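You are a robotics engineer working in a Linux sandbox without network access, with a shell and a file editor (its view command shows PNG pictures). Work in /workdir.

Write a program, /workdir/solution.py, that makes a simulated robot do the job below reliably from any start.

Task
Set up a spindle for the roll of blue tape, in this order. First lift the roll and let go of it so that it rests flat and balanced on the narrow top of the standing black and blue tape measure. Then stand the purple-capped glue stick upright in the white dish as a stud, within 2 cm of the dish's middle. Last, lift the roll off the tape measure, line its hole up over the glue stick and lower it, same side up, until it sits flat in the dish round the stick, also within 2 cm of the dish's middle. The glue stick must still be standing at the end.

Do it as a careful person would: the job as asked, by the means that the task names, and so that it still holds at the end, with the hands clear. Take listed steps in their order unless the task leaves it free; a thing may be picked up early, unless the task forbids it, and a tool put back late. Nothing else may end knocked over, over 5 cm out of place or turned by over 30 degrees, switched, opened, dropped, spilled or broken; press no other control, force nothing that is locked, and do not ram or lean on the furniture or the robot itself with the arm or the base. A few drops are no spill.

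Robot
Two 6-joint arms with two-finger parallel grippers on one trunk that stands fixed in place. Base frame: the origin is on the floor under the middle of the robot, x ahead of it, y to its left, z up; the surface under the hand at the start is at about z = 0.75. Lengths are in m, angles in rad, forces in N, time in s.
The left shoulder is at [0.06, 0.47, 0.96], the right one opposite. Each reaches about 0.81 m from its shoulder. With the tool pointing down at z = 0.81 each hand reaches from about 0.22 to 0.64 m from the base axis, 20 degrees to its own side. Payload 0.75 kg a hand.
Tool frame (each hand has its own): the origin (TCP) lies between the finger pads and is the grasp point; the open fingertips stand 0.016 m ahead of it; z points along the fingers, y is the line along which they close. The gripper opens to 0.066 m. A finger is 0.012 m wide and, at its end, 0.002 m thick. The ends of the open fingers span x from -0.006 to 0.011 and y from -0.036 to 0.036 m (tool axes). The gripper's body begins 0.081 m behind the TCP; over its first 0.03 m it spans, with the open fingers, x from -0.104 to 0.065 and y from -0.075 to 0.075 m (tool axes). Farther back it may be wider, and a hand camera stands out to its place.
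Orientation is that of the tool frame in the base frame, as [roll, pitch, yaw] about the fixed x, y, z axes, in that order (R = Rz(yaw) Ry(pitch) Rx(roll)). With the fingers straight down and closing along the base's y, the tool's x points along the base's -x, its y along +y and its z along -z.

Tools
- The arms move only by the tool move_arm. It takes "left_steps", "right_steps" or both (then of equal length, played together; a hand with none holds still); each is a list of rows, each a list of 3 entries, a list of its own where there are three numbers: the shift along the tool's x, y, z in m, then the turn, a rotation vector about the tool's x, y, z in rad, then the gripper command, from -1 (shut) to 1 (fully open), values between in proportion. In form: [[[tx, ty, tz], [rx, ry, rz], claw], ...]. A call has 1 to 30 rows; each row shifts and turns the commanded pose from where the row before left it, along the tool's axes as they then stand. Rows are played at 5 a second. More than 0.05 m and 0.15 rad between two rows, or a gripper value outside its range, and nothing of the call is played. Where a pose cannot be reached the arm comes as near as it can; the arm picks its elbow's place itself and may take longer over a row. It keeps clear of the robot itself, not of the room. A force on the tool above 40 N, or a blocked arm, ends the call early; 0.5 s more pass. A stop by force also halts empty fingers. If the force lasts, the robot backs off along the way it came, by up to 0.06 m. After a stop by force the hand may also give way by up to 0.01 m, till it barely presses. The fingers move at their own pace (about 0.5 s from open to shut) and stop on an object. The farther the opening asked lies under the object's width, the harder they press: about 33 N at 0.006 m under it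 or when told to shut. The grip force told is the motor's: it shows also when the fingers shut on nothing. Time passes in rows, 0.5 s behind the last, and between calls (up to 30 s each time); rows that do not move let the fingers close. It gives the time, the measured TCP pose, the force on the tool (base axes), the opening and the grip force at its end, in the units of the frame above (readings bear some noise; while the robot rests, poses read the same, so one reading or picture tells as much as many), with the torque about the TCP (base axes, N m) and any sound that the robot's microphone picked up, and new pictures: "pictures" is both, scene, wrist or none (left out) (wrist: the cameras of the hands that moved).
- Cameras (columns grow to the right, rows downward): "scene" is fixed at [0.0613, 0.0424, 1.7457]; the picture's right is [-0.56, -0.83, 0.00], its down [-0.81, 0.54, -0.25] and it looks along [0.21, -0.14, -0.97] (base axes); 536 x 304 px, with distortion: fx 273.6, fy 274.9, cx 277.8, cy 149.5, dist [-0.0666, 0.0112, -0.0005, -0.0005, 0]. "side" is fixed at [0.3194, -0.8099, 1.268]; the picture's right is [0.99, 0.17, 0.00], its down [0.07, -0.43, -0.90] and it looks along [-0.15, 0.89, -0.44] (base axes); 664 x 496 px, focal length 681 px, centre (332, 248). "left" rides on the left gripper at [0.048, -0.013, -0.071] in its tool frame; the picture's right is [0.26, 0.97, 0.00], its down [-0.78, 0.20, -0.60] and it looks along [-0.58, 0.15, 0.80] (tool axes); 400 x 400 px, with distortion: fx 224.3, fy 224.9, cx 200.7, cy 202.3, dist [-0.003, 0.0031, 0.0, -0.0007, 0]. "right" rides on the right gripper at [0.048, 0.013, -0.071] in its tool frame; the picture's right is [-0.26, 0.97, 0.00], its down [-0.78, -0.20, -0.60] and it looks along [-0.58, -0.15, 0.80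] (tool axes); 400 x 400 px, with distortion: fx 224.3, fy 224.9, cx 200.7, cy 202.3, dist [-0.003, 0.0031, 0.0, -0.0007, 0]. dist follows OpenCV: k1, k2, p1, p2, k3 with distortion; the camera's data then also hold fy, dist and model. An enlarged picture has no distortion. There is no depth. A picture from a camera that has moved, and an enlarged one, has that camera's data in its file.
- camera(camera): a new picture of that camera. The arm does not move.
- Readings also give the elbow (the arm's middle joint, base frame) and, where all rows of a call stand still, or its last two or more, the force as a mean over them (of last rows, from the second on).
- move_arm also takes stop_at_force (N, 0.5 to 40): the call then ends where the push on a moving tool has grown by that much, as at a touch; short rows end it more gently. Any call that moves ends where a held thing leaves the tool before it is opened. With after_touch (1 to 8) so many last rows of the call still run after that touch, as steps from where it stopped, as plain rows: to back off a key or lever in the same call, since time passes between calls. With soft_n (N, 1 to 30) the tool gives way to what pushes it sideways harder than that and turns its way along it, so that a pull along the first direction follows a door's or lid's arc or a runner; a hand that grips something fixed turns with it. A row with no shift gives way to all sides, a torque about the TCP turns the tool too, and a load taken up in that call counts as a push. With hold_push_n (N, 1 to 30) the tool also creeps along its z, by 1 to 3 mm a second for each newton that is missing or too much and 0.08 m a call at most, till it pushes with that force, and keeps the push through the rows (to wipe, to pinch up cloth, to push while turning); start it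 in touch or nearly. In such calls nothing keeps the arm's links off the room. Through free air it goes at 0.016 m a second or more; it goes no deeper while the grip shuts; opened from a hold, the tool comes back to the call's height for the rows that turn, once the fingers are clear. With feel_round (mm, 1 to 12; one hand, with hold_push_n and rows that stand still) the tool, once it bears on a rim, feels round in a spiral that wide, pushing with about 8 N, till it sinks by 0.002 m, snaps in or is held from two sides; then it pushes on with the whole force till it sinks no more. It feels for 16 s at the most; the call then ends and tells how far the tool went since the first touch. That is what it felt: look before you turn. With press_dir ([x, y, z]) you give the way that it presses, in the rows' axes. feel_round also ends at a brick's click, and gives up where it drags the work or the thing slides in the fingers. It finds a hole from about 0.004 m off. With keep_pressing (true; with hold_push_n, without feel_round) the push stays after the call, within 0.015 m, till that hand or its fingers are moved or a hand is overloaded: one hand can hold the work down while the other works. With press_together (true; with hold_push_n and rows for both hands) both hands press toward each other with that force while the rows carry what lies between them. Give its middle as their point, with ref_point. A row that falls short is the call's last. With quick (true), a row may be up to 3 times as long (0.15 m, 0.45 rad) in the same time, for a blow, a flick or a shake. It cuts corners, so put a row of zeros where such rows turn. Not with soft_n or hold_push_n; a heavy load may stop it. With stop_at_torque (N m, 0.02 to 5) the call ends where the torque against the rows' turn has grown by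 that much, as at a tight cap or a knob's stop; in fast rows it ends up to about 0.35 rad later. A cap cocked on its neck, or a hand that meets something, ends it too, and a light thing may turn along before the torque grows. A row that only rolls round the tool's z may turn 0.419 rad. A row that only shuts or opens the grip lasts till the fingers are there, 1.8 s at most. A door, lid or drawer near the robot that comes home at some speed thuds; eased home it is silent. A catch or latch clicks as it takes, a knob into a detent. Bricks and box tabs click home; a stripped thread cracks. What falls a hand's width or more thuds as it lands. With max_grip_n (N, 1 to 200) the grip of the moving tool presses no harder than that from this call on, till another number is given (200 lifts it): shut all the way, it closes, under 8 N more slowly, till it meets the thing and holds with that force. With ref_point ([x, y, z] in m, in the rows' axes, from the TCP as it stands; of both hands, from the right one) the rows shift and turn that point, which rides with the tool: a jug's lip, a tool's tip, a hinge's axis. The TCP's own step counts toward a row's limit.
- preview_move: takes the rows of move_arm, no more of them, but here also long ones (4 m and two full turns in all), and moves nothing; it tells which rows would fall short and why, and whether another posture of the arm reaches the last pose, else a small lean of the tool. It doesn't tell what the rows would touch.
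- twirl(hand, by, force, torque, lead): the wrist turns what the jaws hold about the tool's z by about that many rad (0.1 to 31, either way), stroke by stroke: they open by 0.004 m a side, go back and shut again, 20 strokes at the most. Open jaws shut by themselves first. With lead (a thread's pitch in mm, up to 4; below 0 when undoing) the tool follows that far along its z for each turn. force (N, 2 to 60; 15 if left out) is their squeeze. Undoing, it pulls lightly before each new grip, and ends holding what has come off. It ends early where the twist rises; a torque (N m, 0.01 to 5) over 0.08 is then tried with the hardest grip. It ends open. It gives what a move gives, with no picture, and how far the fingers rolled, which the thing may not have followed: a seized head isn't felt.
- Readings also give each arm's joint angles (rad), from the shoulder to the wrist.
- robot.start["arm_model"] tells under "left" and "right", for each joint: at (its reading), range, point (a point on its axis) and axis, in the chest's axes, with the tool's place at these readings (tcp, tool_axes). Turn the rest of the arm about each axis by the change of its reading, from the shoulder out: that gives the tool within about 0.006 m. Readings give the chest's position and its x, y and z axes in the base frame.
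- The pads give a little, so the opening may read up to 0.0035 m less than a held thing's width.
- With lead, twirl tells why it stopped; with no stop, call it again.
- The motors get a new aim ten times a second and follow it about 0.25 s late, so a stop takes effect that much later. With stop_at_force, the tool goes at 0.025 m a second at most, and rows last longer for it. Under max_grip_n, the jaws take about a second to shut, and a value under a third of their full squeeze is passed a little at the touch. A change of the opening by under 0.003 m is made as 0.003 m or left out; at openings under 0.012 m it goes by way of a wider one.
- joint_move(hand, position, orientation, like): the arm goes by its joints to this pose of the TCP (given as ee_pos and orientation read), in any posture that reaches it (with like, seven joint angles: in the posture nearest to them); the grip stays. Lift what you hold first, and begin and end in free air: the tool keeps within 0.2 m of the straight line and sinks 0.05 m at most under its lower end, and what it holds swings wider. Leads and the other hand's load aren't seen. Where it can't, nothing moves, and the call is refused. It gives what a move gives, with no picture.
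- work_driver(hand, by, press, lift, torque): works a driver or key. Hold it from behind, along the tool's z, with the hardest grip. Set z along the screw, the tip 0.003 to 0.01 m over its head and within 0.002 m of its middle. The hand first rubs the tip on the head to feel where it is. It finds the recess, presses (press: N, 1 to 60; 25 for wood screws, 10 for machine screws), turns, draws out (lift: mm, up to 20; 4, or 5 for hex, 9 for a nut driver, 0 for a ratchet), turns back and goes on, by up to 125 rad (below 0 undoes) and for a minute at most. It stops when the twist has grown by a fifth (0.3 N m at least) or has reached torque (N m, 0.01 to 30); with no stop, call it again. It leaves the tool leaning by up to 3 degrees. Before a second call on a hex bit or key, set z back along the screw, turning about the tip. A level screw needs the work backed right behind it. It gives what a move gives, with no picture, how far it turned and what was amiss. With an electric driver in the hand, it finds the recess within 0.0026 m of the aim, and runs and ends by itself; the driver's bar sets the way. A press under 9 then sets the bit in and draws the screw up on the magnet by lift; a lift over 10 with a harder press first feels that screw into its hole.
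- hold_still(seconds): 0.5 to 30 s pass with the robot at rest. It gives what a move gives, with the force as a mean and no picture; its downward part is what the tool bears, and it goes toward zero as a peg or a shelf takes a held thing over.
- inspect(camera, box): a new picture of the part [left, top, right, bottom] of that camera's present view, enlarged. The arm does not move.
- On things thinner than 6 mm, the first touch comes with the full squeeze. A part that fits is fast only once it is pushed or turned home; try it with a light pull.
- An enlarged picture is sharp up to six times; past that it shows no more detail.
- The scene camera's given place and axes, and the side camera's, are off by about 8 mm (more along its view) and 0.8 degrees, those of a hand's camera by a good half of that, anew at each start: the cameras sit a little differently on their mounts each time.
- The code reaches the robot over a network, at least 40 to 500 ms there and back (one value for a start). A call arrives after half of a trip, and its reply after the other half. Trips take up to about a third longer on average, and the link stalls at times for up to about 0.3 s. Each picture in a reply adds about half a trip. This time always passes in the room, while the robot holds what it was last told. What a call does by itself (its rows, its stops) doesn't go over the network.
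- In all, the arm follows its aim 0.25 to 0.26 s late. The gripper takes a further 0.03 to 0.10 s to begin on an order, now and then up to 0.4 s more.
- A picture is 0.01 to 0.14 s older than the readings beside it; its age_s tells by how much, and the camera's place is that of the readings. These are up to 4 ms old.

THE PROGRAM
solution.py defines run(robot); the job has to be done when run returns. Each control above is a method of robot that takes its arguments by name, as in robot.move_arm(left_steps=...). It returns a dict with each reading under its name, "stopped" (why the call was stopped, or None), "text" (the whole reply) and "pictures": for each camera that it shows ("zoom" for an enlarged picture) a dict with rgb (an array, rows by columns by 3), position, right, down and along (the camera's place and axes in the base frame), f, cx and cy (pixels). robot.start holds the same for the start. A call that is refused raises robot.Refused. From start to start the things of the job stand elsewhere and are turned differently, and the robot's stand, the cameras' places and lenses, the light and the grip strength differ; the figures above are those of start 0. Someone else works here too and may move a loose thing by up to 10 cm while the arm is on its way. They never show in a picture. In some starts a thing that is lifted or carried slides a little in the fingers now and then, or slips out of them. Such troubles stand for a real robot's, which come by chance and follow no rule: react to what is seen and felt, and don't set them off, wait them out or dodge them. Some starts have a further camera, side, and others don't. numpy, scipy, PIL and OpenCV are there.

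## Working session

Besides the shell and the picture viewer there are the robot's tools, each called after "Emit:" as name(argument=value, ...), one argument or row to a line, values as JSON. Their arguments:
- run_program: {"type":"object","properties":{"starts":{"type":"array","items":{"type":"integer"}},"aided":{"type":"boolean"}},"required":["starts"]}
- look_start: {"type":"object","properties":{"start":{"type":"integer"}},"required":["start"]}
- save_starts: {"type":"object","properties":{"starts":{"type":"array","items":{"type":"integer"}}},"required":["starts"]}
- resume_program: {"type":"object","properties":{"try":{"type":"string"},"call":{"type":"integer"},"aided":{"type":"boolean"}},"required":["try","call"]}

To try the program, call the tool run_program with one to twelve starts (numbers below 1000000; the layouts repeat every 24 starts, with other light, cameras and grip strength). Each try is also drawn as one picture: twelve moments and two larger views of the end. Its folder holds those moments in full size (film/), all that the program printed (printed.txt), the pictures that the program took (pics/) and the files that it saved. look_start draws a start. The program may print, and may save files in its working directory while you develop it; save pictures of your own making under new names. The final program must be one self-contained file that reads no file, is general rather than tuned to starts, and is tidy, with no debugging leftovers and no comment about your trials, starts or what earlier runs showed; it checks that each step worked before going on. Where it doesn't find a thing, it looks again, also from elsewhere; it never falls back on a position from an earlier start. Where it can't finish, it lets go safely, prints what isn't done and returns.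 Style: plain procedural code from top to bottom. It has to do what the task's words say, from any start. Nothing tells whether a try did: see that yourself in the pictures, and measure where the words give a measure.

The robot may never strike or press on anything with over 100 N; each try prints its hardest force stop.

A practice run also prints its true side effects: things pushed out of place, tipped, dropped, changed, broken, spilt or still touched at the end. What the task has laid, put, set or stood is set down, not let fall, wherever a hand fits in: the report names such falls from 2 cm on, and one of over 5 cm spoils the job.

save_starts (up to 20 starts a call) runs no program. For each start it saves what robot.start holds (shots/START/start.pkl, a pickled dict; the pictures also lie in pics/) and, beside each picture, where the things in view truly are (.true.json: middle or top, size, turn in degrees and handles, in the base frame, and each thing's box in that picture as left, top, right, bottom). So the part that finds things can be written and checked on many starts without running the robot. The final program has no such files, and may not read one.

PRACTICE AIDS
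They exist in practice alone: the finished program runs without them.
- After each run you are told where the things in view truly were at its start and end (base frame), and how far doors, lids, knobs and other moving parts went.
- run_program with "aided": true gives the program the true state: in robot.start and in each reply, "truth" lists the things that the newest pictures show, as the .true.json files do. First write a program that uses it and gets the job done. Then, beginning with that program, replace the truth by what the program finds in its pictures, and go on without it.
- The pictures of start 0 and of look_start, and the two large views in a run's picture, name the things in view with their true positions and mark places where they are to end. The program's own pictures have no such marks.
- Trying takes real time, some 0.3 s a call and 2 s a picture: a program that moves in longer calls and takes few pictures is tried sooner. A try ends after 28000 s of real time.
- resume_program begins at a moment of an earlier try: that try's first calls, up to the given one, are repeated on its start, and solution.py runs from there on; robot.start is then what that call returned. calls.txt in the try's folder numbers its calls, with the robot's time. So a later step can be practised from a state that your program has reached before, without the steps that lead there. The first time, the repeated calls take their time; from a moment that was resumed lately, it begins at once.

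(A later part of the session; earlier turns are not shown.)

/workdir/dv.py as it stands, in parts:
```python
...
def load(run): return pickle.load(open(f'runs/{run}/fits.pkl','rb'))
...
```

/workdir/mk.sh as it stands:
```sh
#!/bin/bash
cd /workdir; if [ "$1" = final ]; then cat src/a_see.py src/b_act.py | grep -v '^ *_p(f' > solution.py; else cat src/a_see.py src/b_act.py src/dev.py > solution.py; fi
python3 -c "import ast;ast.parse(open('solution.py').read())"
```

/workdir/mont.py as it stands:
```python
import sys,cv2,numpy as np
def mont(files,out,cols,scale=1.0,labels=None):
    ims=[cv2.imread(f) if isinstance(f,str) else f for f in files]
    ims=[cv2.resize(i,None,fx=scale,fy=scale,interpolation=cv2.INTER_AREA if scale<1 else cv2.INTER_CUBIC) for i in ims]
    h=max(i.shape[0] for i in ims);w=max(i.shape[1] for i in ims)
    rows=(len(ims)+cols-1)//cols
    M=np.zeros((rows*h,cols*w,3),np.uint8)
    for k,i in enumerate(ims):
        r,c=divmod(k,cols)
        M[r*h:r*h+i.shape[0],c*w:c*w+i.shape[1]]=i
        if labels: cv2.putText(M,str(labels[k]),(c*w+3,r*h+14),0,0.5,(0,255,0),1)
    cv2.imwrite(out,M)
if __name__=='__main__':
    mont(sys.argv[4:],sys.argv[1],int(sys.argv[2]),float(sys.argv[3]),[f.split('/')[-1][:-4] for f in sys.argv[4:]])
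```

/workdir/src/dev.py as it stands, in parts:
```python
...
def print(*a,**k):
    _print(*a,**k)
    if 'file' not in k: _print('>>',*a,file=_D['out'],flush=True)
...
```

Emit:
run_program(
  starts=[124,125,126,127,128,129,130,131,132,133,134,135],
)

```text
start 124: the program ran to its end; ended at 490 s after 394 calls; force stops 0; side effects: none; picture: runs/049_start124/film.png
truly, at the start (base frame, m): insulating tape middle [0.301, -0.076, 0.759], turned -176.0 degrees; tape measure middle [0.284, 0.107, 0.783], turned 169.0 degrees; glue stick middle [0.426, -0.405, 0.798], turned 132.0 degrees; trinket dish middle [0.304, -0.401, 0.762], turned -80.0 degrees; spool of fishing line middle [0.365, -0.588, 0.76], turned -90.0 degrees; scale hook middle [0.531, -0.083, 0.757], turned to -0.1 degrees (shut -100.0, open 100.0); scale ring middle [0.557, -0.084, 0.764], turned to 15.1 degrees (shut -100.0, open 100.0); battery lid middle [0.6, -0.084, 0.778], turned to -0.0 degrees (shut 0.0, open 120.0); scale power button middle [0.649, -0.067, 0.78], slid to -0.0 (shut 0.0, open 0.002); scale zero button middle [0.648, -0.085, 0.78], slid to -0.0 (shut 0.0, open 0.002); scale unit button middle [0.648, -0.102, 0.78], slid to -0.0 (shut 0.0, open 0.002); fish scale middle [0.655, -0.085, 0.764], turned -91.0 degrees; shad lure middle [0.634, 0.131, 0.757], turned -99.0 degrees; mouse pad middle [0.709, -0.244, 0.751], turned -90.0 degrees; small link pack middle [0.667, 0.066, 0.754], turned -77.0 degrees
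truly, at the end (base frame, m): insulating tape middle [0.299, -0.402, 0.767], turned -152.0 degrees; tape measure middle [0.284, 0.107, 0.783], turned 169.0 degrees; glue stick middle [0.298, -0.401, 0.806], turned 149.0 degrees; trinket dish middle [0.301, -0.401, 0.762], turned -80.0 degrees; spool of fishing line middle [0.365, -0.588, 0.76], turned -90.0 degrees; charging cord middle [0.61, 0.465, 0.755]; lamp plug middle [0.275, 0.835, 0.786], turned -90.0 degrees
truly, parts that move: scale hook turns from -100 (shut) to 100 (open) degrees: -0.1 at the start, -0.1 to -0.1 on the way, -0.1 at the end; scale ring turns from -100 (shut) to 100 (open) degrees: 15.1 at the start, 15.1 to 15.1 on the way, 15.1 at the end; battery lid turns from 0 (shut) to 120 (open) degrees: -0 at the start, -0 to -0 on the way, -0 at the end; scale power button slides from 0 (shut) to 2 (open) mm: -0 at the start, -0 to -0 on the way, -0 at the end; scale zero button slides from 0 (shut) to 2 (open) mm: -0 at the start, -0 to -0 on the way, -0 at the end; scale unit button slides from 0 (shut) to 2 (open) mm: -0 at the start, -0 to -0 on the way, -0 at the end; link pack lid turns from 0 (shut) to 170 (open) degrees: -0 at the start, -0 to -0 on the way, -0 at the end; battery lid catch turns from 0 (shut) to 30 (open) degrees: -0 at the start, -0 to -0 on the way, -0 at the end
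Setback: the glue stick does not come to rest where it should.
The spindle is set up.

start 125: the program ran to its end; ended at 507 s after 456 calls; force stops 0; side effects: none; picture: runs/049_start125/film.png
truly, at the start (base frame, m): insulating tape middle [0.269, 0.173, 0.759], turned 25.0 degrees; tape measure middle [0.438, 0.336, 0.783], turned -135.0 degrees; glue stick middle [0.253, -0.149, 0.798], turned -53.0 degrees; trinket dish middle [0.458, 0.089, 0.762], turned 63.0 degrees; treble hook middle [0.6, 0.246, 0.757], turned 170.0 degrees; treble hook middle [0.608, 0.196, 0.757], turned 175.0 degrees; shad lure middle [0.634, 0.231, 0.757], turned -99.0 degrees; lamp shade middle [0.764, 0.499, 0.999], turned to -0.0 degrees (shut -35.0, open 50.0); earphone lead middle [0.692, 0.426, 0.751]; perch lure middle [0.721, 0.316, 0.757], turned -81.0 degrees; small link pack middle [0.667, 0.165, 0.754], turned -77.0 degrees; charging cord middle [0.61, 0.565, 0.755]; treble hook middle [0.73, 0.251, 0.758], turned -88.0 degrees; link pack lid middle [0.703, 0.171, 0.76], turned to -0.0 degrees (shut 0.0, open 170.0); left earbud cord middle [0.706, 0.479, 0.753]; scale hook middle [0.531, 0.017, 0.757], turned to -0.1 degrees (shut -100.0, open 100.0)
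truly, at the end (base frame, m): insulating tape middle [0.461, 0.089, 0.767], turned 33.0 degrees; tape measure middle [0.438, 0.336, 0.783], turned -135.0 degrees; glue stick middle [0.462, 0.087, 0.806], turned -18.0 degrees; trinket dish middle [0.458, 0.089, 0.762], turned 63.0 degrees; spool of fishing line middle [0.365, -0.322, 0.76], turned -90.0 degrees; charging cord middle [0.61, 0.565, 0.755]
truly, parts that move: lamp shade turns from -35 (shut) to 50 (open) degrees: -0 at the start, -0 to -0 on the way, -0 at the end; link pack lid turns from 0 (shut) to 170 (open) degrees: -0 at the start, -0 to -0 on the way, -0 at the end; scale hook turns from -100 (shut) to 100 (open) degrees: -0.1 at the start, -0.1 to -0.1 on the way, -0.1 at the end; battery lid catch turns from 0 (shut) to 30 (open) degrees: -0 at the start, -0 to -0 on the way, -0 at the end; battery lid turns from 0 (shut) to 120 (open) degrees: -0 at the start, -0 to -0 on the way, -0 at the end; scale power button slides from 0 (shut) to 2 (open) mm: -0 at the start, -0 to -0 on the way, -0 at the end; scale zero button slides from 0 (shut) to 2 (open) mm: -0 at the start, -0 to -0 on the way, -0 at the end; scale unit button slides from 0 (shut) to 2 (open) mm: -0 at the start, -0 to -0 on the way, -0 at the end
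Setback: the roll is not where it was.
The spindle is set up.

start 126: the program ran to its end; ended at 434 s after 375 calls; force stops 0; side effects: none; picture: runs/049_start126/film.png
truly, at the start (base frame, m): insulating tape middle [0.322, 0.044, 0.759], turned 57.0 degrees; tape measure middle [0.393, 0.168, 0.783], turned 41.0 degrees; glue stick middle [0.432, -0.271, 0.798], turned 153.0 degrees; trinket dish middle [0.45, 0.013, 0.762], turned -82.0 degrees; scale hook middle [0.531, -0.033, 0.757], turned to -0.1 degrees (shut -100.0, open 100.0); battery lid catch middle [0.586, -0.049, 0.778], turned to -0.0 degrees (shut 0.0, open 30.0); battery lid middle [0.6, -0.035, 0.778], turned to -0.0 degrees (shut 0.0, open 120.0); shad lure middle [0.634, 0.181, 0.757], turned -99.0 degrees; spool of fishing line middle [0.462, -0.41, 0.76], turned -90.0 degrees; scale power button middle [0.648, -0.018, 0.78], slid to -0.0 (shut 0.0, open 0.002); scale unit button middle [0.648, -0.053, 0.78], slid to -0.0 (shut 0.0, open 0.002); scale zero button middle [0.648, -0.035, 0.78], slid to -0.0 (shut 0.0, open 0.002); small link pack middle [0.667, 0.115, 0.754], turned -77.0 degrees; fish scale middle [0.655, -0.035, 0.764], turned -91.0 degrees
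truly, at the end (base frame, m): insulating tape middle [0.45, 0.016, 0.767], turned 60.0 degrees; tape measure middle [0.393, 0.168, 0.783], turned 41.0 degrees; glue stick middle [0.452, 0.015, 0.806], turned 179.0 degrees; trinket dish middle [0.451, 0.014, 0.762], turned -82.0 degrees; spool of fishing line middle [0.462, -0.41, 0.76], turned -90.0 degrees; charging cord middle [0.61, 0.515, 0.755]
truly, parts that move: scale hook turns from -100 (shut) to 100 (open) degrees: -0.1 at the start, -0.1 to -0.1 on the way, -0.1 at the end; battery lid catch turns from 0 (shut) to 30 (open) degrees: -0 at the start, -0 to -0 on the way, -0 at the end; battery lid turns from 0 (shut) to 120 (open) degrees: -0 at the start, -0 to -0 on the way, -0 at the end; scale power button slides from 0 (shut) to 2 (open) mm: -0 at the start, -0 to -0 on the way, -0 at the end; scale unit button slides from 0 (shut) to 2 (open) mm: -0 at the start, -0 to -0 on the way, -0 at the end; scale zero button slides from 0 (shut) to 2 (open) mm: -0 at the start, -0 to -0 on the way, -0 at the end; link pack lid turns from 0 (shut) to 170 (open) degrees: -0 at the start, -0 to -0 on the way, -0 at the end; lamp shade turns from -35 (shut) to 50 (open) degrees: -0 at the start, -0 to -0 on the way, -0 at the end
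Setback: the roll is not where it was.
The spindle is set up.

start 127: the program ran to its end; ended at 475 s after 485 calls; force stops 0; side effects: none; picture: runs/049_start127/film.png
truly, at the start (base frame, m): insulating tape middle [0.383, 0.086, 0.759], turned -173.0 degrees; tape measure middle [0.461, 0.07, 0.783], turned 89.0 degrees; glue stick middle [0.342, -0.377, 0.798], turned 18.0 degrees; trinket dish middle [0.382, -0.187, 0.762], turned 12.0 degrees; spool of fishing line middle [0.365, -0.447, 0.76], turned -90.0 degrees; scale hook middle [0.531, -0.033, 0.757], turned to -0.1 degrees (shut -100.0, open 100.0); battery lid catch middle [0.586, -0.049, 0.778], turned to -0.0 degrees (shut 0.0, open 30.0); battery lid middle [0.6, -0.035, 0.778], turned to -0.0 degrees (shut 0.0, open 120.0); scale power button middle [0.648, -0.018, 0.78], slid to -0.0 (shut 0.0, open 0.002); scale zero button middle [0.648, -0.035, 0.78], slid to -0.0 (shut 0.0, open 0.002); scale unit button middle [0.648, -0.053, 0.78], slid to -0.0 (shut 0.0, open 0.002); fish scale middle [0.655, -0.035, 0.764], turned -91.0 degrees; shad lure middle [0.634, 0.181, 0.757], turned -99.0 degrees; small link pack middle [0.667, 0.115, 0.754], turned -77.0 degrees
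truly, at the end (base frame, m): insulating tape middle [0.38, -0.188, 0.767], turned 127.0 degrees; tape measure middle [0.461, 0.07, 0.783], turned 89.0 degrees; glue stick middle [0.38, -0.186, 0.806], turned 44.0 degrees; trinket dish middle [0.382, -0.187, 0.762], turned 12.0 degrees; spool of fishing line middle [0.365, -0.447, 0.76], turned -90.0 degrees; charging cord middle [0.61, 0.515, 0.755]
truly, parts that move: scale hook turns from -100 (shut) to 100 (open) degrees: -0.1 at the start, -0.1 to -0.1 on the way, -0.1 at the end; battery lid catch turns from 0 (shut) to 30 (open) degrees: -0 at the start, -0 to -0 on the way, -0 at the end; battery lid turns from 0 (shut) to 120 (open) degrees: -0 at the start, -0 to -0 on the way, -0 at the end; scale power button slides from 0 (shut) to 2 (open) mm: -0 at the start, -0 to -0 on the way, -0 at the end; scale zero button slides from 0 (shut) to 2 (open) mm: -0 at the start, -0 to -0 on the way, -0 at the end; scale unit button slides from 0 (shut) to 2 (open) mm: -0 at the start, -0 to -0 on the way, -0 at the end; link pack lid turns from 0 (shut) to 170 (open) degrees: -0 at the start, -0 to -0 on the way, -0 at the end; load stem slides from -1 (shut) to 6 (open) mm: -0 at the start, -0 to -0 on the way, -0 at the end
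Setback: the roll is not where it was.
The spindle is set up.

start 128: the program ran to its end; ended at 522 s after 503 calls; force stops 0; side effects: none; picture: runs/049_start128/film.png
truly, at the start (base frame, m): insulating tape middle [0.399, 0.038, 0.759], turned -140.0 degrees; tape measure middle [0.42, 0.192, 0.783], turned -12.0 degrees; glue stick middle [0.297, -0.181, 0.798], turned -98.0 degrees; trinket dish middle [0.45, -0.107, 0.762], turned -76.0 degrees; scale hook middle [0.531, -0.083, 0.757], turned to -0.1 degrees (shut -100.0, open 100.0); battery lid catch middle [0.586, -0.099, 0.778], turned to -0.0 degrees (shut 0.0, open 30.0); battery lid middle [0.6, -0.085, 0.778], turned to -0.0 degrees (shut 0.0, open 120.0); spool of fishing line middle [0.365, -0.428, 0.76], turned -90.0 degrees; scale unit button middle [0.648, -0.103, 0.78], slid to -0.0 (shut 0.0, open 0.002); scale zero button middle [0.648, -0.085, 0.78], slid to -0.0 (shut 0.0, open 0.002); scale power button middle [0.648, -0.068, 0.78], slid to -0.0 (shut 0.0, open 0.002); fish scale middle [0.655, -0.085, 0.764], turned -91.0 degrees
truly, at the end (base frame, m): insulating tape middle [0.448, -0.105, 0.767], turned 159.0 degrees; tape measure middle [0.42, 0.192, 0.783], turned -12.0 degrees; glue stick middle [0.449, -0.106, 0.806], turned -107.0 degrees; trinket dish middle [0.45, -0.107, 0.762], turned -76.0 degrees; spool of fishing line middle [0.365, -0.428, 0.76], turned -90.0 degrees; laptop charger middle [0.275, 0.74, 0.8], turned -90.0 degrees; lamp plug middle [0.275, 0.835, 0.786], turned -90.0 degrees; charging cord middle [0.61, 0.465, 0.755]
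truly, parts that move: scale hook turns from -100 (shut) to 100 (open) degrees: -0.1 at the start, -0.1 to -0.1 on the way, -0.1 at the end; battery lid catch turns from 0 (shut) to 30 (open) degrees: -0 at the start, -0 to -0 on the way, -0 at the end; battery lid turns from 0 (shut) to 120 (open) degrees: -0 at the start, -0 to -0 on the way, -0 at the end; scale unit button slides from 0 (shut) to 2 (open) mm: -0 at the start, -0 to -0 on the way, -0 at the end; scale zero button slides from 0 (shut) to 2 (open) mm: -0 at the start, -0 to -0 on the way, -0 at the end; scale power button slides from 0 (shut) to 2 (open) mm: -0 at the start, -0 to -0 on the way, -0 at the end; link pack lid turns from 0 (shut) to 170 (open) degrees: -0 at the start, -0 to -0 on the way, -0 at the end; load stem slides from -1 (shut) to 6 (open) mm: -0 at the start, -0 to -0 on the way, -0 at the end
Setback: the roll is not where it was.
The spindle is set up.

start 129: the program ran to its end; ended at 388 s after 370 calls; force stops 0; side effects: none; picture: runs/049_start129/film.png
truly, at the start (base frame, m): insulating tape middle [0.276, 0.187, 0.759], turned 152.0 degrees; tape measure middle [0.224, 0.345, 0.783], turned 62.0 degrees; glue stick middle [0.444, -0.096, 0.798], turned 5.0 degrees; trinket dish middle [0.293, -0.012, 0.762], turned -55.0 degrees; battery lid catch middle [0.413, 0.344, 0.778], turned to -0.0 degrees (shut 0.0, open 30.0); battery lid middle [0.413, 0.365, 0.778], turned to -0.0 degrees (shut 0.0, open 120.0); scale unit button middle [0.46, 0.386, 0.78], slid to -0.0 (shut 0.0, open 0.002); scale zero button middle [0.448, 0.399, 0.78], slid to -0.0 (shut 0.0, open 0.002); load stem middle [0.39, 0.342, 0.764], slid to -0.0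 (shut -0.001, open 0.006); scale ring middle [0.383, 0.335, 0.764], turned to 15.1 degrees (shut -100.0, open 100.0); scale power button middle [0.435, 0.411, 0.78], slid to -0.0 (shut 0.0, open 0.002); scale hook middle [0.363, 0.317, 0.757], turned to -0.1 degrees (shut -100.0, open 100.0); fish scale middle [0.452, 0.403, 0.764], turned -46.0 degrees; computer mouse middle [0.601, 0.357, 0.771], turned -35.0 degrees; mouse pad middle [0.604, 0.329, 0.751], turned -45.0 degrees; small link pack middle [0.355, 0.518, 0.754], turned -32.0 degrees
truly, at the end (base frame, m): insulating tape middle [0.293, -0.012, 0.767], turned 130.0 degrees; tape measure middle [0.223, 0.345, 0.783], turned 62.0 degrees; glue stick middle [0.294, -0.012, 0.806], turned 25.0 degrees; trinket dish middle [0.293, -0.012, 0.762], turned -55.0 degrees; treble hook middle [0.29, 0.498, 0.757], turned -140.0 degrees; shad lure middle [0.285, 0.541, 0.757], turned -54.0 degrees; link pack lid middle [0.376, 0.547, 0.76], turned to -0.0 degrees (shut 0.0, open 170.0); small link pack middle [0.355, 0.518, 0.754], turned -32.0 degrees; scale power button middle [0.435, 0.411, 0.78], slid to -0.0 (shut 0.0, open 0.002); battery lid middle [0.413, 0.365, 0.778], turned to -0.0 degrees (shut 0.0, open 120.0); scale zero button middle [0.448, 0.399, 0.78], slid to -0.0 (shut 0.0, open 0.002); battery lid catch middle [0.413, 0.344, 0.778], turned to -0.0 degrees (shut 0.0, open 30.0); scale unit button middle [0.46, 0.386, 0.78], slid to -0.0 (shut 0.0, open 0.002); load stem middle [0.39, 0.342, 0.764], slid to -0.0 (shut -0.001, open 0.006); fish scale middle [0.452, 0.403, 0.764], turned -46.0 degrees; scale ring middle [0.383, 0.335, 0.764], turned to 15.1 degrees (shut -100.0, open 100.0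)
truly, parts that move: battery lid catch turns from 0 (shut) to 30 (open) degrees: -0 at the start, -0 to -0 on the way, -0 at the end; battery lid turns from 0 (shut) to 120 (open) degrees: -0 at the start, -0 to -0 on the way, -0 at the end; scale unit button slides from 0 (shut) to 2 (open) mm: -0 at the start, -0 to -0 on the way, -0 at the end; scale zero button slides from 0 (shut) to 2 (open) mm: -0 at the start, -0 to -0 on the way, -0 at the end; load stem slides from -1 (shut) to 6 (open) mm: -0 at the start, -0 to -0 on the way, -0 at the end; scale ring turns from -100 (shut) to 100 (open) degrees: 15.1 at the start, 15.1 to 15.1 on the way, 15.1 at the end; scale power button slides from 0 (shut) to 2 (open) mm: -0 at the start, -0 to -0 on the way, -0 at the end; scale hook turns from -100 (shut) to 100 (open) degrees: -0.1 at the start, -0.1 to -0.1 on the way, -0.1 at the end
Setback: the roll is not where it was.
The spindle is set up.

start 130: the program ran to its end; ended at 370 s after 333 calls; force stops 0; side effects: none; picture: runs/049_start130/film.png
truly, at the start (base frame, m): insulating tape middle [0.27, -0.075, 0.759], turned -50.0 degrees; tape measure middle [0.302, 0.084, 0.783], turned -166.0 degrees; glue stick middle [0.455, -0.507, 0.798], turned 176.0 degrees; trinket dish middle [0.306, -0.301, 0.762], turned -13.0 degrees; scale hook middle [0.531, -0.033, 0.757], turned to -0.1 degrees (shut -100.0, open 100.0); scale ring middle [0.557, -0.034, 0.764], turned to 15.1 degrees (shut -100.0, open 100.0); spool of fishing line middle [0.365, -0.565, 0.76], turned -90.0 degrees; battery lid middle [0.6, -0.035, 0.778], turned to -0.0 degrees (shut 0.0, open 120.0); scale unit button middle [0.648, -0.053,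 0.78], slid to -0.0 (shut 0.0, open 0.002); scale zero button middle [0.648, -0.035, 0.78], slid to -0.0 (shut 0.0, open 0.002); scale power button middle [0.648, -0.018, 0.78], slid to -0.0 (shut 0.0, open 0.002); fish scale middle [0.655, -0.035, 0.764], turned -91.0 degrees
truly, at the end (base frame, m): insulating tape middle [0.308, -0.303, 0.767], turned -44.0 degrees; tape measure middle [0.302, 0.084, 0.783], turned -166.0 degrees; glue stick middle [0.306, -0.302, 0.806], turned -141.0 degrees; trinket dish middle [0.306, -0.301, 0.762], turned -13.0 degrees; spool of fishing line middle [0.365, -0.565, 0.76], turned -90.0 degrees; charging cord middle [0.61, 0.515, 0.755]
truly, parts that move: scale hook turns from -100 (shut) to 100 (open) degrees: -0.1 at the start, -0.1 to -0.1 on the way, -0.1 at the end; scale ring turns from -100 (shut) to 100 (open) degrees: 15.1 at the start, 15.1 to 15.1 on the way, 15.1 at the end; battery lid turns from 0 (shut) to 120 (open) degrees: -0 at the start, -0 to -0 on the way, -0 at the end; scale unit button slides from 0 (shut) to 2 (open) mm: -0 at the start, -0 to -0 on the way, -0 at the end; scale zero button slides from 0 (shut) to 2 (open) mm: -0 at the start, -0 to -0 on the way, -0 at the end; scale power button slides from 0 (shut) to 2 (open) mm: -0 at the start, -0 to -0 on the way, -0 at the end; link pack lid turns from 0 (shut) to 170 (open) degrees: -0 at the start, -0 to -0 on the way, -0 at the end; load stem slides from -1 (shut) to 6 (open) mm: -0 at the start, -0 to -0 on the way, -0 at the end
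The spindle is set up.

start 131: the program ran to its end; ended at 461 s after 453 calls; force stops 0; side effects: none; picture: runs/049_start131/film.png
truly, at the start (base frame, m): insulating tape middle [0.334, 0.011, 0.759], turned -31.0 degrees; tape measure middle [0.371, 0.112, 0.783], turned -166.0 degrees; glue stick middle [0.453, -0.335, 0.798], turned 66.0 degrees; trinket dish middle [0.359, -0.229, 0.762], turned 121.0 degrees; spool of fishing line middle [0.415, -0.595, 0.76], turned -90.0 degrees; scale hook middle [0.581, -0.033, 0.757], turned to -0.1 degrees (shut -100.0, open 100.0); battery lid middle [0.65, -0.034, 0.778], turned to -0.0 degrees (shut 0.0, open 120.0)
truly, at the end (base frame, m): insulating tape middle [0.355, -0.231, 0.767], turned -66.0 degrees; tape measure middle [0.371, 0.112, 0.783], turned -166.0 degrees; glue stick middle [0.356, -0.23, 0.806], turned 83.0 degrees; trinket dish middle [0.359, -0.229, 0.762], turned 121.0 degrees; spool of fishing line middle [0.415, -0.595, 0.76], turned -90.0 degrees; charging cord middle [0.66, 0.515, 0.755]
truly, parts that move: scale hook turns from -100 (shut) to 100 (open) degrees: -0.1 at the start, -0.1 to -0.1 on the way, -0.1 at the end; battery lid turns from 0 (shut) to 120 (open) degrees: -0 at the start, -0 to -0 on the way, -0 at the end; scale power button slides from 0 (shut) to 2 (open) mm: -0 at the start, -0 to -0 on the way, -0 at the end; scale zero button slides from 0 (shut) to 2 (open) mm: -0 at the start, -0 to -0 on the way, -0 at the end; scale unit button slides from 0 (shut) to 2 (open) mm: -0 at the start, -0 to -0 on the way, -0 at the end; link pack lid turns from 0 (shut) to 170 (open) degrees: -0 at the start, -0 to -0 on the way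, -0 at the end; scale ring turns from -100 (shut) to 100 (open) degrees: 15.1 at the start, 15.1 to 15.1 on the way, 15.1 at the end; load stem slides from -1 (shut) to 6 (open) mm: -0 at the start, -0 to -0 on the way, -0 at the end
The spindle is set up.

start 132: the program ran to its end; ended at 496 s after 601 calls; force stops 0; side effects: none; picture: runs/049_start132/film.png
truly, at the start (base frame, m): insulating tape middle [0.435, -0.182, 0.759], turned 16.0 degrees; tape measure middle [0.449, 0.126, 0.783], turned -108.0 degrees; glue stick middle [0.4, -0.43, 0.798], turned 155.0 degrees; trinket dish middle [0.455, -0.299, 0.762], turned -176.0 degrees; scale hook middle [0.581, -0.033, 0.757], turned to -0.1 degrees (shut -100.0, open 100.0); battery lid catch middle [0.636, -0.049, 0.778], turned to -0.0 degrees (shut 0.0, open 30.0); battery lid middle [0.65, -0.034, 0.778], turned to -0.0 degrees (shut 0.0, open 120.0); spool of fishing line middle [0.415, -0.569, 0.76], turned -90.0 degrees; scale power button middle [0.699, -0.017, 0.78], slid to -0.0 (shut 0.0, open 0.002); scale zero button middle [0.698, -0.035, 0.78], slid to -0.0 (shut 0.0, open 0.002); scale unit button middle [0.698, -0.052, 0.78], slid to -0.0 (shut 0.0, open 0.002); fish scale middle [0.705, -0.035, 0.764], turned -91.0 degrees; shad lure middle [0.684, 0.181, 0.757], turned -99.0 degrees; small link pack middle [0.717, 0.116, 0.754], turned -77.0 degrees
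truly, at the end (base frame, m): insulating tape middle [0.45, -0.297, 0.767], turned 4.0 degrees; tape measure middle [0.449, 0.126, 0.783], turned -108.0 degrees; glue stick middle [0.453, -0.298, 0.806], turned 177.0 degrees; trinket dish middle [0.455, -0.299, 0.762], turned -176.0 degrees; spool of fishing line middle [0.415, -0.569, 0.76], turned -90.0 degrees
truly, parts that move: scale hook turns from -100 (shut) to 100 (open) degrees: -0.1 at the start, -0.1 to -0.1 on the way, -0.1 at the end; battery lid catch turns from 0 (shut) to 30 (open) degrees: -0 at the start, -0 to -0 on the way, -0 at the end; battery lid turns from 0 (shut) to 120 (open) degrees: -0 at the start, -0 to -0 on the way, -0 at the end; scale power button slides from 0 (shut) to 2 (open) mm: -0 at the start, -0 to -0 on the way, -0 at the end; scale zero button slides from 0 (shut) to 2 (open) mm: -0 at the start, -0 to -0 on the way, -0 at the end; scale unit button slides from 0 (shut) to 2 (open) mm: -0 at the start, -0 to -0 on the way, -0 at the end; link pack lid turns from 0 (shut) to 170 (open) degrees: -0 at the start, -0 to -0 on the way, -0 at the end; load stem slides from -1 (shut) to 6 (open) mm: -0 at the start, -0 to -0 on the way, -0 at the end
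Setback: the roll is not where it was.
The spindle is set up.

start 133: the program ran to its end; ended at 466 s after 484 calls; force stops 0; side effects: none; picture: runs/049_start133/film.png
truly, at the start (base frame, m): insulating tape middle [0.488, 0.028, 0.759], turned -3.0 degrees; tape measure middle [0.376, 0.243, 0.783], turned -137.0 degrees; glue stick middle [0.341, -0.33, 0.798], turned 9.0 degrees; trinket dish middle [0.502, -0.162, 0.762], turned -119.0 degrees; scale hook middle [0.581, -0.033, 0.757], turned to -0.1 degrees (shut -100.0, open 100.0); battery lid catch middle [0.636, -0.049, 0.778], turned to -0.0 degrees (shut 0.0, open 30.0); treble hook middle [0.658, 0.146, 0.757], turned 175.0 degrees; treble hook middle [0.65, 0.196, 0.757], turned 170.0 degrees; battery lid middle [0.65, -0.035, 0.778], turned to -0.0 degrees (shut 0.0, open 120.0); spool of fishing line middle [0.415, -0.492, 0.76], turned -90.0 degrees; shad lure middle [0.684, 0.181, 0.757], turned -99.0 degrees; scale power button middle [0.698, -0.018, 0.78], slid to -0.0 (shut 0.0, open 0.002); scale zero button middle [0.698, -0.035, 0.78], slid to -0.0 (shut 0.0, open 0.002); scale unit button middle [0.698, -0.053, 0.78], slid to -0.0 (shut 0.0, open 0.002)
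truly, at the end (base frame, m): insulating tape middle [0.499, -0.164, 0.767], turned -41.0 degrees; tape measure middle [0.375, 0.244, 0.783], turned -137.0 degrees; glue stick middle [0.501, -0.162, 0.806], turned 10.0 degrees; trinket dish middle [0.502, -0.162, 0.762], turned -119.0 degrees; spool of fishing line middle [0.415, -0.492, 0.76], turned -90.0 degrees; laptop charger middle [0.325, 0.79, 0.8], turned -90.0 degrees
truly, parts that move: scale hook turns from -100 (shut) to 100 (open) degrees: -0.1 at the start, -0.1 to -0.1 on the way, -0.1 at the end; battery lid catch turns from 0 (shut) to 30 (open) degrees: -0 at the start, -0 to -0 on the way, -0 at the end; battery lid turns from 0 (shut) to 120 (open) degrees: -0 at the start, -0 to -0 on the way, -0 at the end; scale power button slides from 0 (shut) to 2 (open) mm: -0 at the start, -0 to -0 on the way, -0 at the end; scale zero button slides from 0 (shut) to 2 (open) mm: -0 at the start, -0 to -0 on the way, -0 at the end; scale unit button slides from 0 (shut) to 2 (open) mm: -0 at the start, -0 to -0 on the way, -0 at the end; scale ring turns from -100 (shut) to 100 (open) degrees: 15.1 at the start, 15.1 to 15.1 on the way, 15.1 at the end; load stem slides from -1 (shut) to 6 (open) mm: -0 at the start, -0 to -0 on the way, -0 at the end
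Setback: the roll is not where it was.
The spindle is set up.

start 134: the program ran to its end; ended at 572 s after 478 calls; force stops 0; side effects: none; picture: runs/049_start134/film.png
truly, at the start (base frame, m): insulating tape middle [0.311, 0.009, 0.759], turned 74.0 degrees; tape measure middle [0.433, 0.076, 0.783], turned -65.0 degrees; glue stick middle [0.425, -0.353, 0.798], turned -145.0 degrees; trinket dish middle [0.299, -0.238, 0.762], turned -50.0 degrees; spool of fishing line middle [0.365, -0.541, 0.76], turned -90.0 degrees; scale hook middle [0.531, -0.033, 0.757], turned to -0.1 degrees (shut -100.0, open 100.0); battery lid middle [0.6, -0.034, 0.778], turned to -0.0 degrees (shut 0.0, open 120.0); scale zero button middle [0.648, -0.035, 0.78], slid to -0.0 (shut 0.0, open 0.002); scale power button middle [0.649, -0.017, 0.78], slid to -0.0 (shut 0.0, open 0.002); scale unit button middle [0.648, -0.052, 0.78], slid to -0.0 (shut 0.0, open 0.002); treble hook middle [0.608, 0.146, 0.757], turned 175.0 degrees; fish scale middle [0.655, -0.035, 0.764], turned -91.0 degrees; pliers middle [0.743, -0.552, 0.758], turned -82.0 degrees
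truly, at the end (base frame, m): insulating tape middle [0.296, -0.236, 0.767], turned 64.0 degrees; tape measure middle [0.433, 0.076, 0.783], turned -65.0 degrees; glue stick middle [0.298, -0.237, 0.806], turned -121.0 degrees; trinket dish middle [0.299, -0.238, 0.762], turned -50.0 degrees; spool of fishing line middle [0.365, -0.541, 0.76], turned -90.0 degrees; laptop charger middle [0.275, 0.79, 0.8], turned -90.0 degrees; charging cord middle [0.61, 0.515, 0.755]
truly, parts that move: scale hook turns from -100 (shut) to 100 (open) degrees: -0.1 at the start, -0.1 to -0.1 on the way, -0.1 at the end; battery lid turns from 0 (shut) to 120 (open) degrees: -0 at the start, -0 to -0 on the way, -0 at the end; scale zero button slides from 0 (shut) to 2 (open) mm: -0 at the start, -0 to -0 on the way, -0 at the end; scale power button slides from 0 (shut) to 2 (open) mm: -0 at the start, -0 to -0 on the way, -0 at the end; scale unit button slides from 0 (shut) to 2 (open) mm: -0 at the start, -0 to -0 on the way, -0 at the end; battery lid catch turns from 0 (shut) to 30 (open) degrees: -0 at the start, -0 to -0 on the way, -0 at the end; link pack lid turns from 0 (shut) to 170 (open) degrees: -0 at the start, -0 to -0 on the way, -0 at the end; scale ring turns from -100 (shut) to 100 (open) degrees: 15.1 at the start, 15.1 to 15.1 on the way, 15.1 at the end
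Setback: the roll is not where it was.
The spindle is set up.

start 135: the program ran to its end; ended at 362 s after 337 calls; force stops 0; side effects: none; picture: runs/049_start135/film.png
truly, at the start (base frame, m): insulating tape middle [0.302, -0.144, 0.759], turned 135.0 degrees; tape measure middle [0.311, -0.023, 0.783], turned 42.0 degrees; glue stick middle [0.386, -0.432, 0.798], turned -6.0 degrees; trinket dish middle [0.426, -0.24, 0.762], turned -168.0 degrees; spool of fishing line middle [0.415, -0.602, 0.76], turned -90.0 degrees; scale hook middle [0.581, -0.033, 0.757], turned to -0.1 degrees (shut -100.0, open 100.0); battery lid middle [0.65, -0.034, 0.778], turned to -0.0 degrees (shut 0.0, open 120.0); scale power button middle [0.699, -0.017, 0.78], slid to -0.0 (shut 0.0, open 0.002); scale zero button middle [0.698, -0.035, 0.78], slid to -0.0 (shut 0.0, open 0.002)
truly, at the end (base frame, m): insulating tape middle [0.425, -0.237, 0.767], turned 103.0 degrees; tape measure middle [0.312, -0.023, 0.783], turned 42.0 degrees; glue stick middle [0.427, -0.239, 0.806], turned 14.0 degrees; trinket dish middle [0.426, -0.24, 0.762], turned -167.0 degrees; spool of fishing line middle [0.415, -0.602, 0.76], turned -90.0 degrees; laptop charger middle [0.325, 0.79, 0.8], turned -90.0 degrees
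truly, parts that move: scale hook turns from -100 (shut) to 100 (open) degrees: -0.1 at the start, -0.1 to -0.1 on the way, -0.1 at the end; battery lid turns from 0 (shut) to 120 (open) degrees: -0 at the start, -0 to -0 on the way, -0 at the end; scale power button slides from 0 (shut) to 2 (open) mm: -0 at the start, -0 to -0 on the way, -0 at the end; scale zero button slides from 0 (shut) to 2 (open) mm: -0 at the start, -0 to -0 on the way, -0 at the end; scale unit button slides from 0 (shut) to 2 (open) mm: -0 at the start, -0 to -0 on the way, -0 at the end; link pack lid turns from 0 (shut) to 170 (open) degrees: -0 at the start, -0 to -0 on the way, -0 at the end; scale ring turns from -100 (shut) to 100 (open) degrees: 15.1 at the start, 15.1 to 15.1 on the way, 15.1 at the end; battery lid catch turns from 0 (shut) to 30 (open) degrees: -0 at the start, -0 to -0 on the way, -0 at the end
The spindle is set up.
```

```bash
cd /workdir && python3 chk.py 'runs/049*' 0 12
```

```text
7 (1224, 1932, 3)
```

View /workdir/v/a.png

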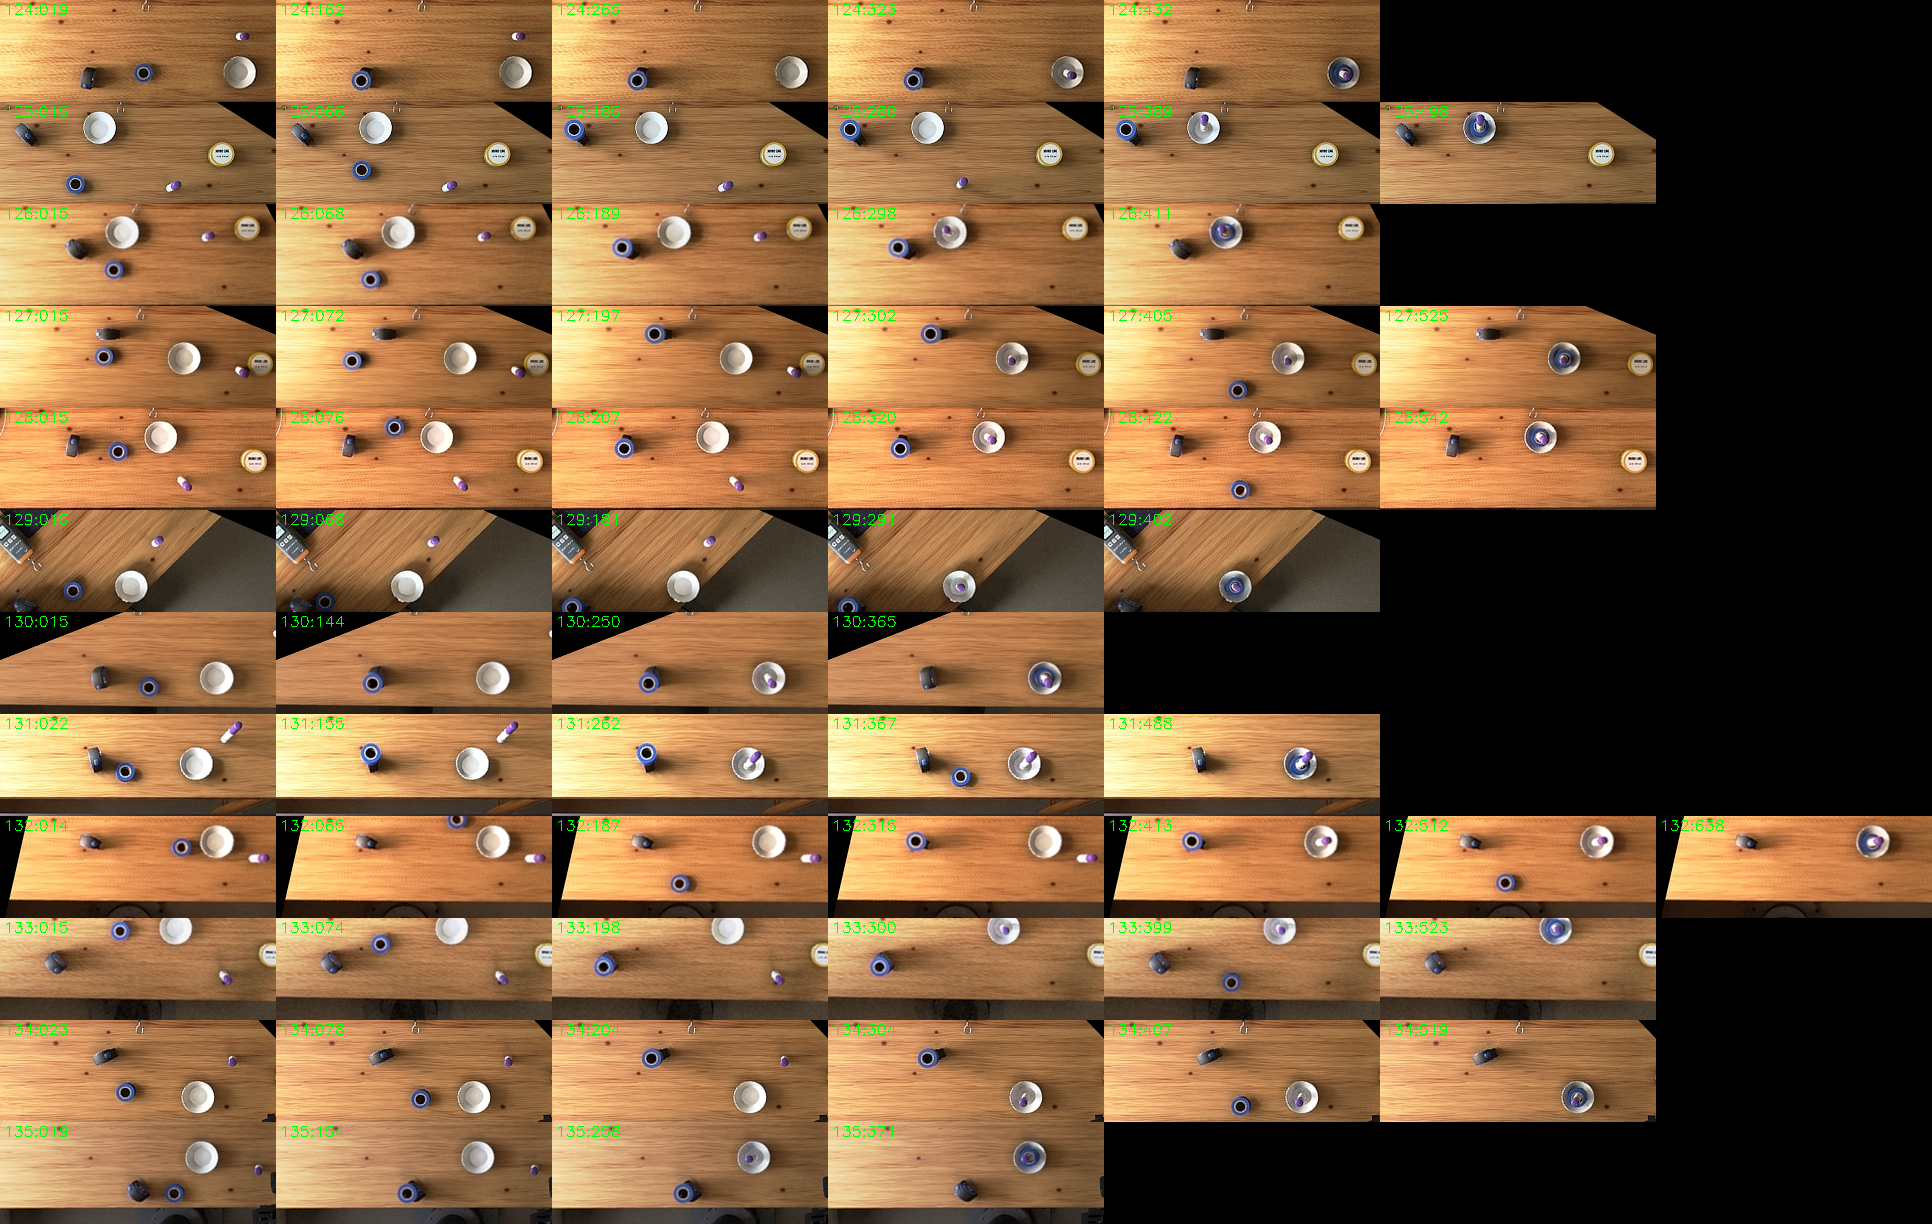

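```bash
cd /workdir && awk '{d=$2-p; p=$2; if ($1>170 && $1<300) printf "%s:%s%.1f ", $1, substr($4,1,1), d}' runs/049_start124/calls.txt; echo; python3 - <<'E'
import glob,json,re
for f in sorted(glob.glob('runs/049_start124/pics/*zoom.png'),key=lambda f:int(f.split('/')[-1].split('_')[0])):
    n=int(f.split('/')[-1].split('_')[0]);j=json.load(open(f[:-3]+'json'))
    if 205<n<325: print(n,[round(x*1000) for x in j.get('position',[])],end=' | ')
E
ls runs/049_start124/film
```

```text
171:m1.1 172:m1.2 173:m1.1 174:m1.2 175:m1.1 176:m1.2 177:m1.7 178:m1.7 179:m1.7 180:m1.7 181:m1.7 182:i0.4 183:m2.7 184:i0.5 185:i0.6 186:i0.7 187:m2.5 188:i0.5 189:m1.5 190:m1.5 191:m1.6 192:m1.5 193:m1.1 194:i0.5 195:i0.6 196:m1.6 197:i0.4 198:i0.8 199:m1.6 200:i0.4 201:i0.6 202:m1.6 203:m1.1 204:i0.5 205:i0.7 206:m1.4 207:m1.1 208:m1.1 209:m1.1 210:m1.2 211:m1.2 212:m1.1 213:m1.1 214:m1.1 215:m1.1 216:m1.2 217:m1.1 218:m1.1 219:m1.2 220:m1.1 221:m1.1 222:m1.1 223:m1.2 224:m1.1 225:m1.7 226:m1.7 227:m1.7 228:m1.7 229:m2.2 230:i0.4 231:i0.7 232:i0.8 233:i0.8 234:i0.7 235:m2.9 236:i0.4 237:i0.7 238:i0.6 239:m2.5 240:i0.4 241:m1.6 242:m1.5 243:m1.6 244:m1.5 245:m1.2 246:i0.4 247:i0.6 248:m1.6 249:i0.4 250:i0.6 251:m1.6 252:i0.4 253:i0.7 254:m1.6 255:m1.1 256:i0.5 257:i0.7 258:m1.6 259:m1.1 260:m1.1 261:m1.1 262:m1.1 263:m1.2 264:m1.1 265:m1.6 266:m1.5 267:m1.7 268:m1.1 269:m1.2 270:m1.1 271:m1.1 272:m1.1 273:m1.2 274:m1.2 275:m1.1 276:m1.1 277:m1.1 278:m1.7 279:m1.8 280:m1.7 281:m1.4 282:i0.4 283:m2.6 284:i0.5 285:i0.7 286:i0.8 287:i0.8 288:i0.8 289:i0.7 290:m6.5 291:i0.4 292:i0.7 293:i0.8 294:i0.8 295:i0.9 296:m1.8 297:m1.6 298:m1.1 299:m1.1 
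213 [378, -398, 997] | 215 [221, -329, 1058] | 216 [220, -329, 1058] | 217 [220, -329, 1058] | 220 [253, -449, 1009] | 226 [256, -405, 935] | 227 [255, -405, 935] | 229 [255, -405, 920] | 230 [255, -406, 920] | 233 [256, -405, 909] | 234 [255, -405, 908] | 237 [258, -404, 901] | 238 [258, -403, 901] | 265 [418, -122, 2119] | 266 [418, -122, 2119] | 267 [418, -122, 2119] | 268 [418, -122, 2119] | 269 [418, -122, 2119] | 271 [220, -332, 1059] | 272 [220, -332, 1059] | 273 [220, -332, 1059] | 276 [253, -450, 1007] | 282 [254, -406, 934] | 283 [254, -406, 934] | 285 [256, -405, 922] | 286 [256, -405, 921] | 288 [256, -404, 909] | 290 [256, -404, 908] | 293 [256, -404, 901] | 294 [256, -404, 901] | 321 [249, -407, 963] | 323 [418, -122, 2119] | 324 [418, -122, 2119] | 00_0s.png
01_23s.png
02_50s.png
03_79s.png
04_103s.png
05_130s.png
06_163s.png
07_203s.png
08_254s.png
09_331s.png
10_410s.png
11_490s.png
```

```bash
cd /workdir && cat > solution.py <<'E'
def run(robot):
    s=robot.start
    print(s.get('stopped'))
    print({k:s[k] for k in s if k.startswith('right') and k.endswith(('ee_pos','wrist_force','gap'))})
E
```

```text
(no output)
```

Emit:
resume_program(
  try="049_start124",
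  call=207,
)

```text
start 124: the program ran to its end; ended at 262 s after 0 calls; force stops 0; side effects: glue stick is still touched; picture: runs/050_start124/film.png
truly, at the start (base frame, m): insulating tape middle [0.301, -0.076, 0.759], turned -176.0 degrees; tape measure middle [0.284, 0.107, 0.783], turned 169.0 degrees; glue stick middle [0.426, -0.405, 0.798], turned 132.0 degrees; trinket dish middle [0.304, -0.401, 0.762], turned -80.0 degrees; spool of fishing line middle [0.365, -0.588, 0.76], turned -90.0 degrees; scale hook middle [0.531, -0.083, 0.757], turned to -0.1 degrees (shut -100.0, open 100.0); scale ring middle [0.557, -0.084, 0.764], turned to 15.1 degrees (shut -100.0, open 100.0); battery lid middle [0.6, -0.084, 0.778], turned to -0.0 degrees (shut 0.0, open 120.0); scale power button middle [0.649, -0.067, 0.78], slid to -0.0 (shut 0.0, open 0.002); scale zero button middle [0.648, -0.085, 0.78], slid to -0.0 (shut 0.0, open 0.002); scale unit button middle [0.648, -0.102, 0.78], slid to -0.0 (shut 0.0, open 0.002); fish scale middle [0.655, -0.085, 0.764], turned -91.0 degrees; shad lure middle [0.634, 0.131, 0.757], turned -99.0 degrees; mouse pad middle [0.709, -0.244, 0.751], turned -90.0 degrees; small link pack middle [0.667, 0.066, 0.754], turned -77.0 degrees
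truly, at the end (base frame, m): insulating tape middle [0.282, 0.108, 0.826], turned -166.0 degrees; tape measure middle [0.284, 0.107, 0.783], turned 169.0 degrees; glue stick middle [0.305, -0.399, 0.806], turned 149.0 degrees; trinket dish middle [0.304, -0.401, 0.762], turned -80.0 degrees; spool of fishing line middle [0.365, -0.588, 0.76], turned -90.0 degrees; scale hook middle [0.531, -0.083, 0.757], turned to -0.1 degrees (shut -100.0, open 100.0); scale ring middle [0.557, -0.084, 0.764], turned to 15.1 degrees (shut -100.0, open 100.0); charging cord middle [0.61, 0.465, 0.755]; lamp plug middle [0.275, 0.835, 0.786], turned -90.0 degrees; battery lid middle [0.6, -0.084, 0.778], turned to -0.0 degrees (shut 0.0, open 120.0); mouse pad middle [0.709, -0.244, 0.751], turned -90.0 degrees
truly, parts that move: scale hook turns from -100 (shut) to 100 (open) degrees: -0.1 at the start, -0.1 to -0.1 on the way, -0.1 at the end; scale ring turns from -100 (shut) to 100 (open) degrees: 15.1 at the start, 15.1 to 15.1 on the way, 15.1 at the end; battery lid turns from 0 (shut) to 120 (open) degrees: -0 at the start, -0 to -0 on the way, -0 at the end; scale power button slides from 0 (shut) to 2 (open) mm: -0 at the start, -0 to -0 on the way, -0 at the end; scale zero button slides from 0 (shut) to 2 (open) mm: -0 at the start, -0 to -0 on the way, -0 at the end; scale unit button slides from 0 (shut) to 2 (open) mm: -0 at the start, -0 to -0 on the way, -0 at the end; link pack lid turns from 0 (shut) to 170 (open) degrees: -0 at the start, -0 to -0 on the way, -0 at the end
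None
{'right_ee_pos': [0.3077, -0.3987, 0.831], 'right_wrist_force': [-3.9, -2.4, 25.6], 'right_finger_gap': 0.0234}
```

```bash
cd /workdir && ./mk.sh
```

```text
(no output)
```

Emit:
run_program(
  starts=[124],
  aided=true,
)

```text
start 124: the program ran to its end; ended at 719 s after 539 calls; force stops 0; side effects: none; picture: runs/051_start124/film.png
truly, at the start (base frame, m): insulating tape middle [0.301, -0.076, 0.759], turned -176.0 degrees; tape measure middle [0.284, 0.107, 0.783], turned 169.0 degrees; glue stick middle [0.426, -0.405, 0.798], turned 132.0 degrees; trinket dish middle [0.304, -0.401, 0.762], turned -80.0 degrees; spool of fishing line middle [0.365, -0.588, 0.76], turned -90.0 degrees; scale hook middle [0.531, -0.083, 0.757], turned to -0.1 degrees (shut -100.0, open 100.0); scale ring middle [0.557, -0.084, 0.764], turned to 15.1 degrees (shut -100.0, open 100.0); battery lid middle [0.6, -0.084, 0.778], turned to -0.0 degrees (shut 0.0, open 120.0); scale power button middle [0.649, -0.067, 0.78], slid to -0.0 (shut 0.0, open 0.002); scale zero button middle [0.648, -0.085, 0.78], slid to -0.0 (shut 0.0, open 0.002); scale unit button middle [0.648, -0.102, 0.78], slid to -0.0 (shut 0.0, open 0.002); fish scale middle [0.655, -0.085, 0.764], turned -91.0 degrees; shad lure middle [0.634, 0.131, 0.757], turned -99.0 degrees; mouse pad middle [0.709, -0.244, 0.751], turned -90.0 degrees; small link pack middle [0.667, 0.066, 0.754], turned -77.0 degrees
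truly, at the end (base frame, m): insulating tape middle [0.303, -0.403, 0.767], turned -68.0 degrees; tape measure middle [0.284, 0.108, 0.783], turned 169.0 degrees; glue stick middle [0.304, -0.4, 0.806], turned 148.0 degrees; trinket dish middle [0.304, -0.401, 0.762], turned -80.0 degrees; spool of fishing line middle [0.365, -0.588, 0.76], turned -90.0 degrees; lamp plug middle [0.275, 0.835, 0.786], turned -90.0 degrees; charging cord middle [0.61, 0.465, 0.755]
truly, parts that move: scale hook turns from -100 (shut) to 100 (open) degrees: -0.1 at the start, -0.1 to -0.1 on the way, -0.1 at the end; scale ring turns from -100 (shut) to 100 (open) degrees: 15.1 at the start, 15.1 to 15.1 on the way, 15.1 at the end; battery lid turns from 0 (shut) to 120 (open) degrees: -0 at the start, -0 to -0 on the way, -0 at the end; scale power button slides from 0 (shut) to 2 (open) mm: -0 at the start, -0 to -0 on the way, -0 at the end; scale zero button slides from 0 (shut) to 2 (open) mm: -0 at the start, -0 to -0 on the way, -0 at the end; scale unit button slides from 0 (shut) to 2 (open) mm: -0 at the start, -0 to -0 on the way, -0 at the end; link pack lid turns from 0 (shut) to 170 (open) degrees: -0 at the start, -0 to -0 on the way, -0 at the end; battery lid catch turns from 0 (shut) to 30 (open) degrees: -0 at the start, -0 to -0 on the way, -0 at the end
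Setback: the roll is not in the fingers.
The spindle is set up.
calls 539 fits 174 cpu 20
```

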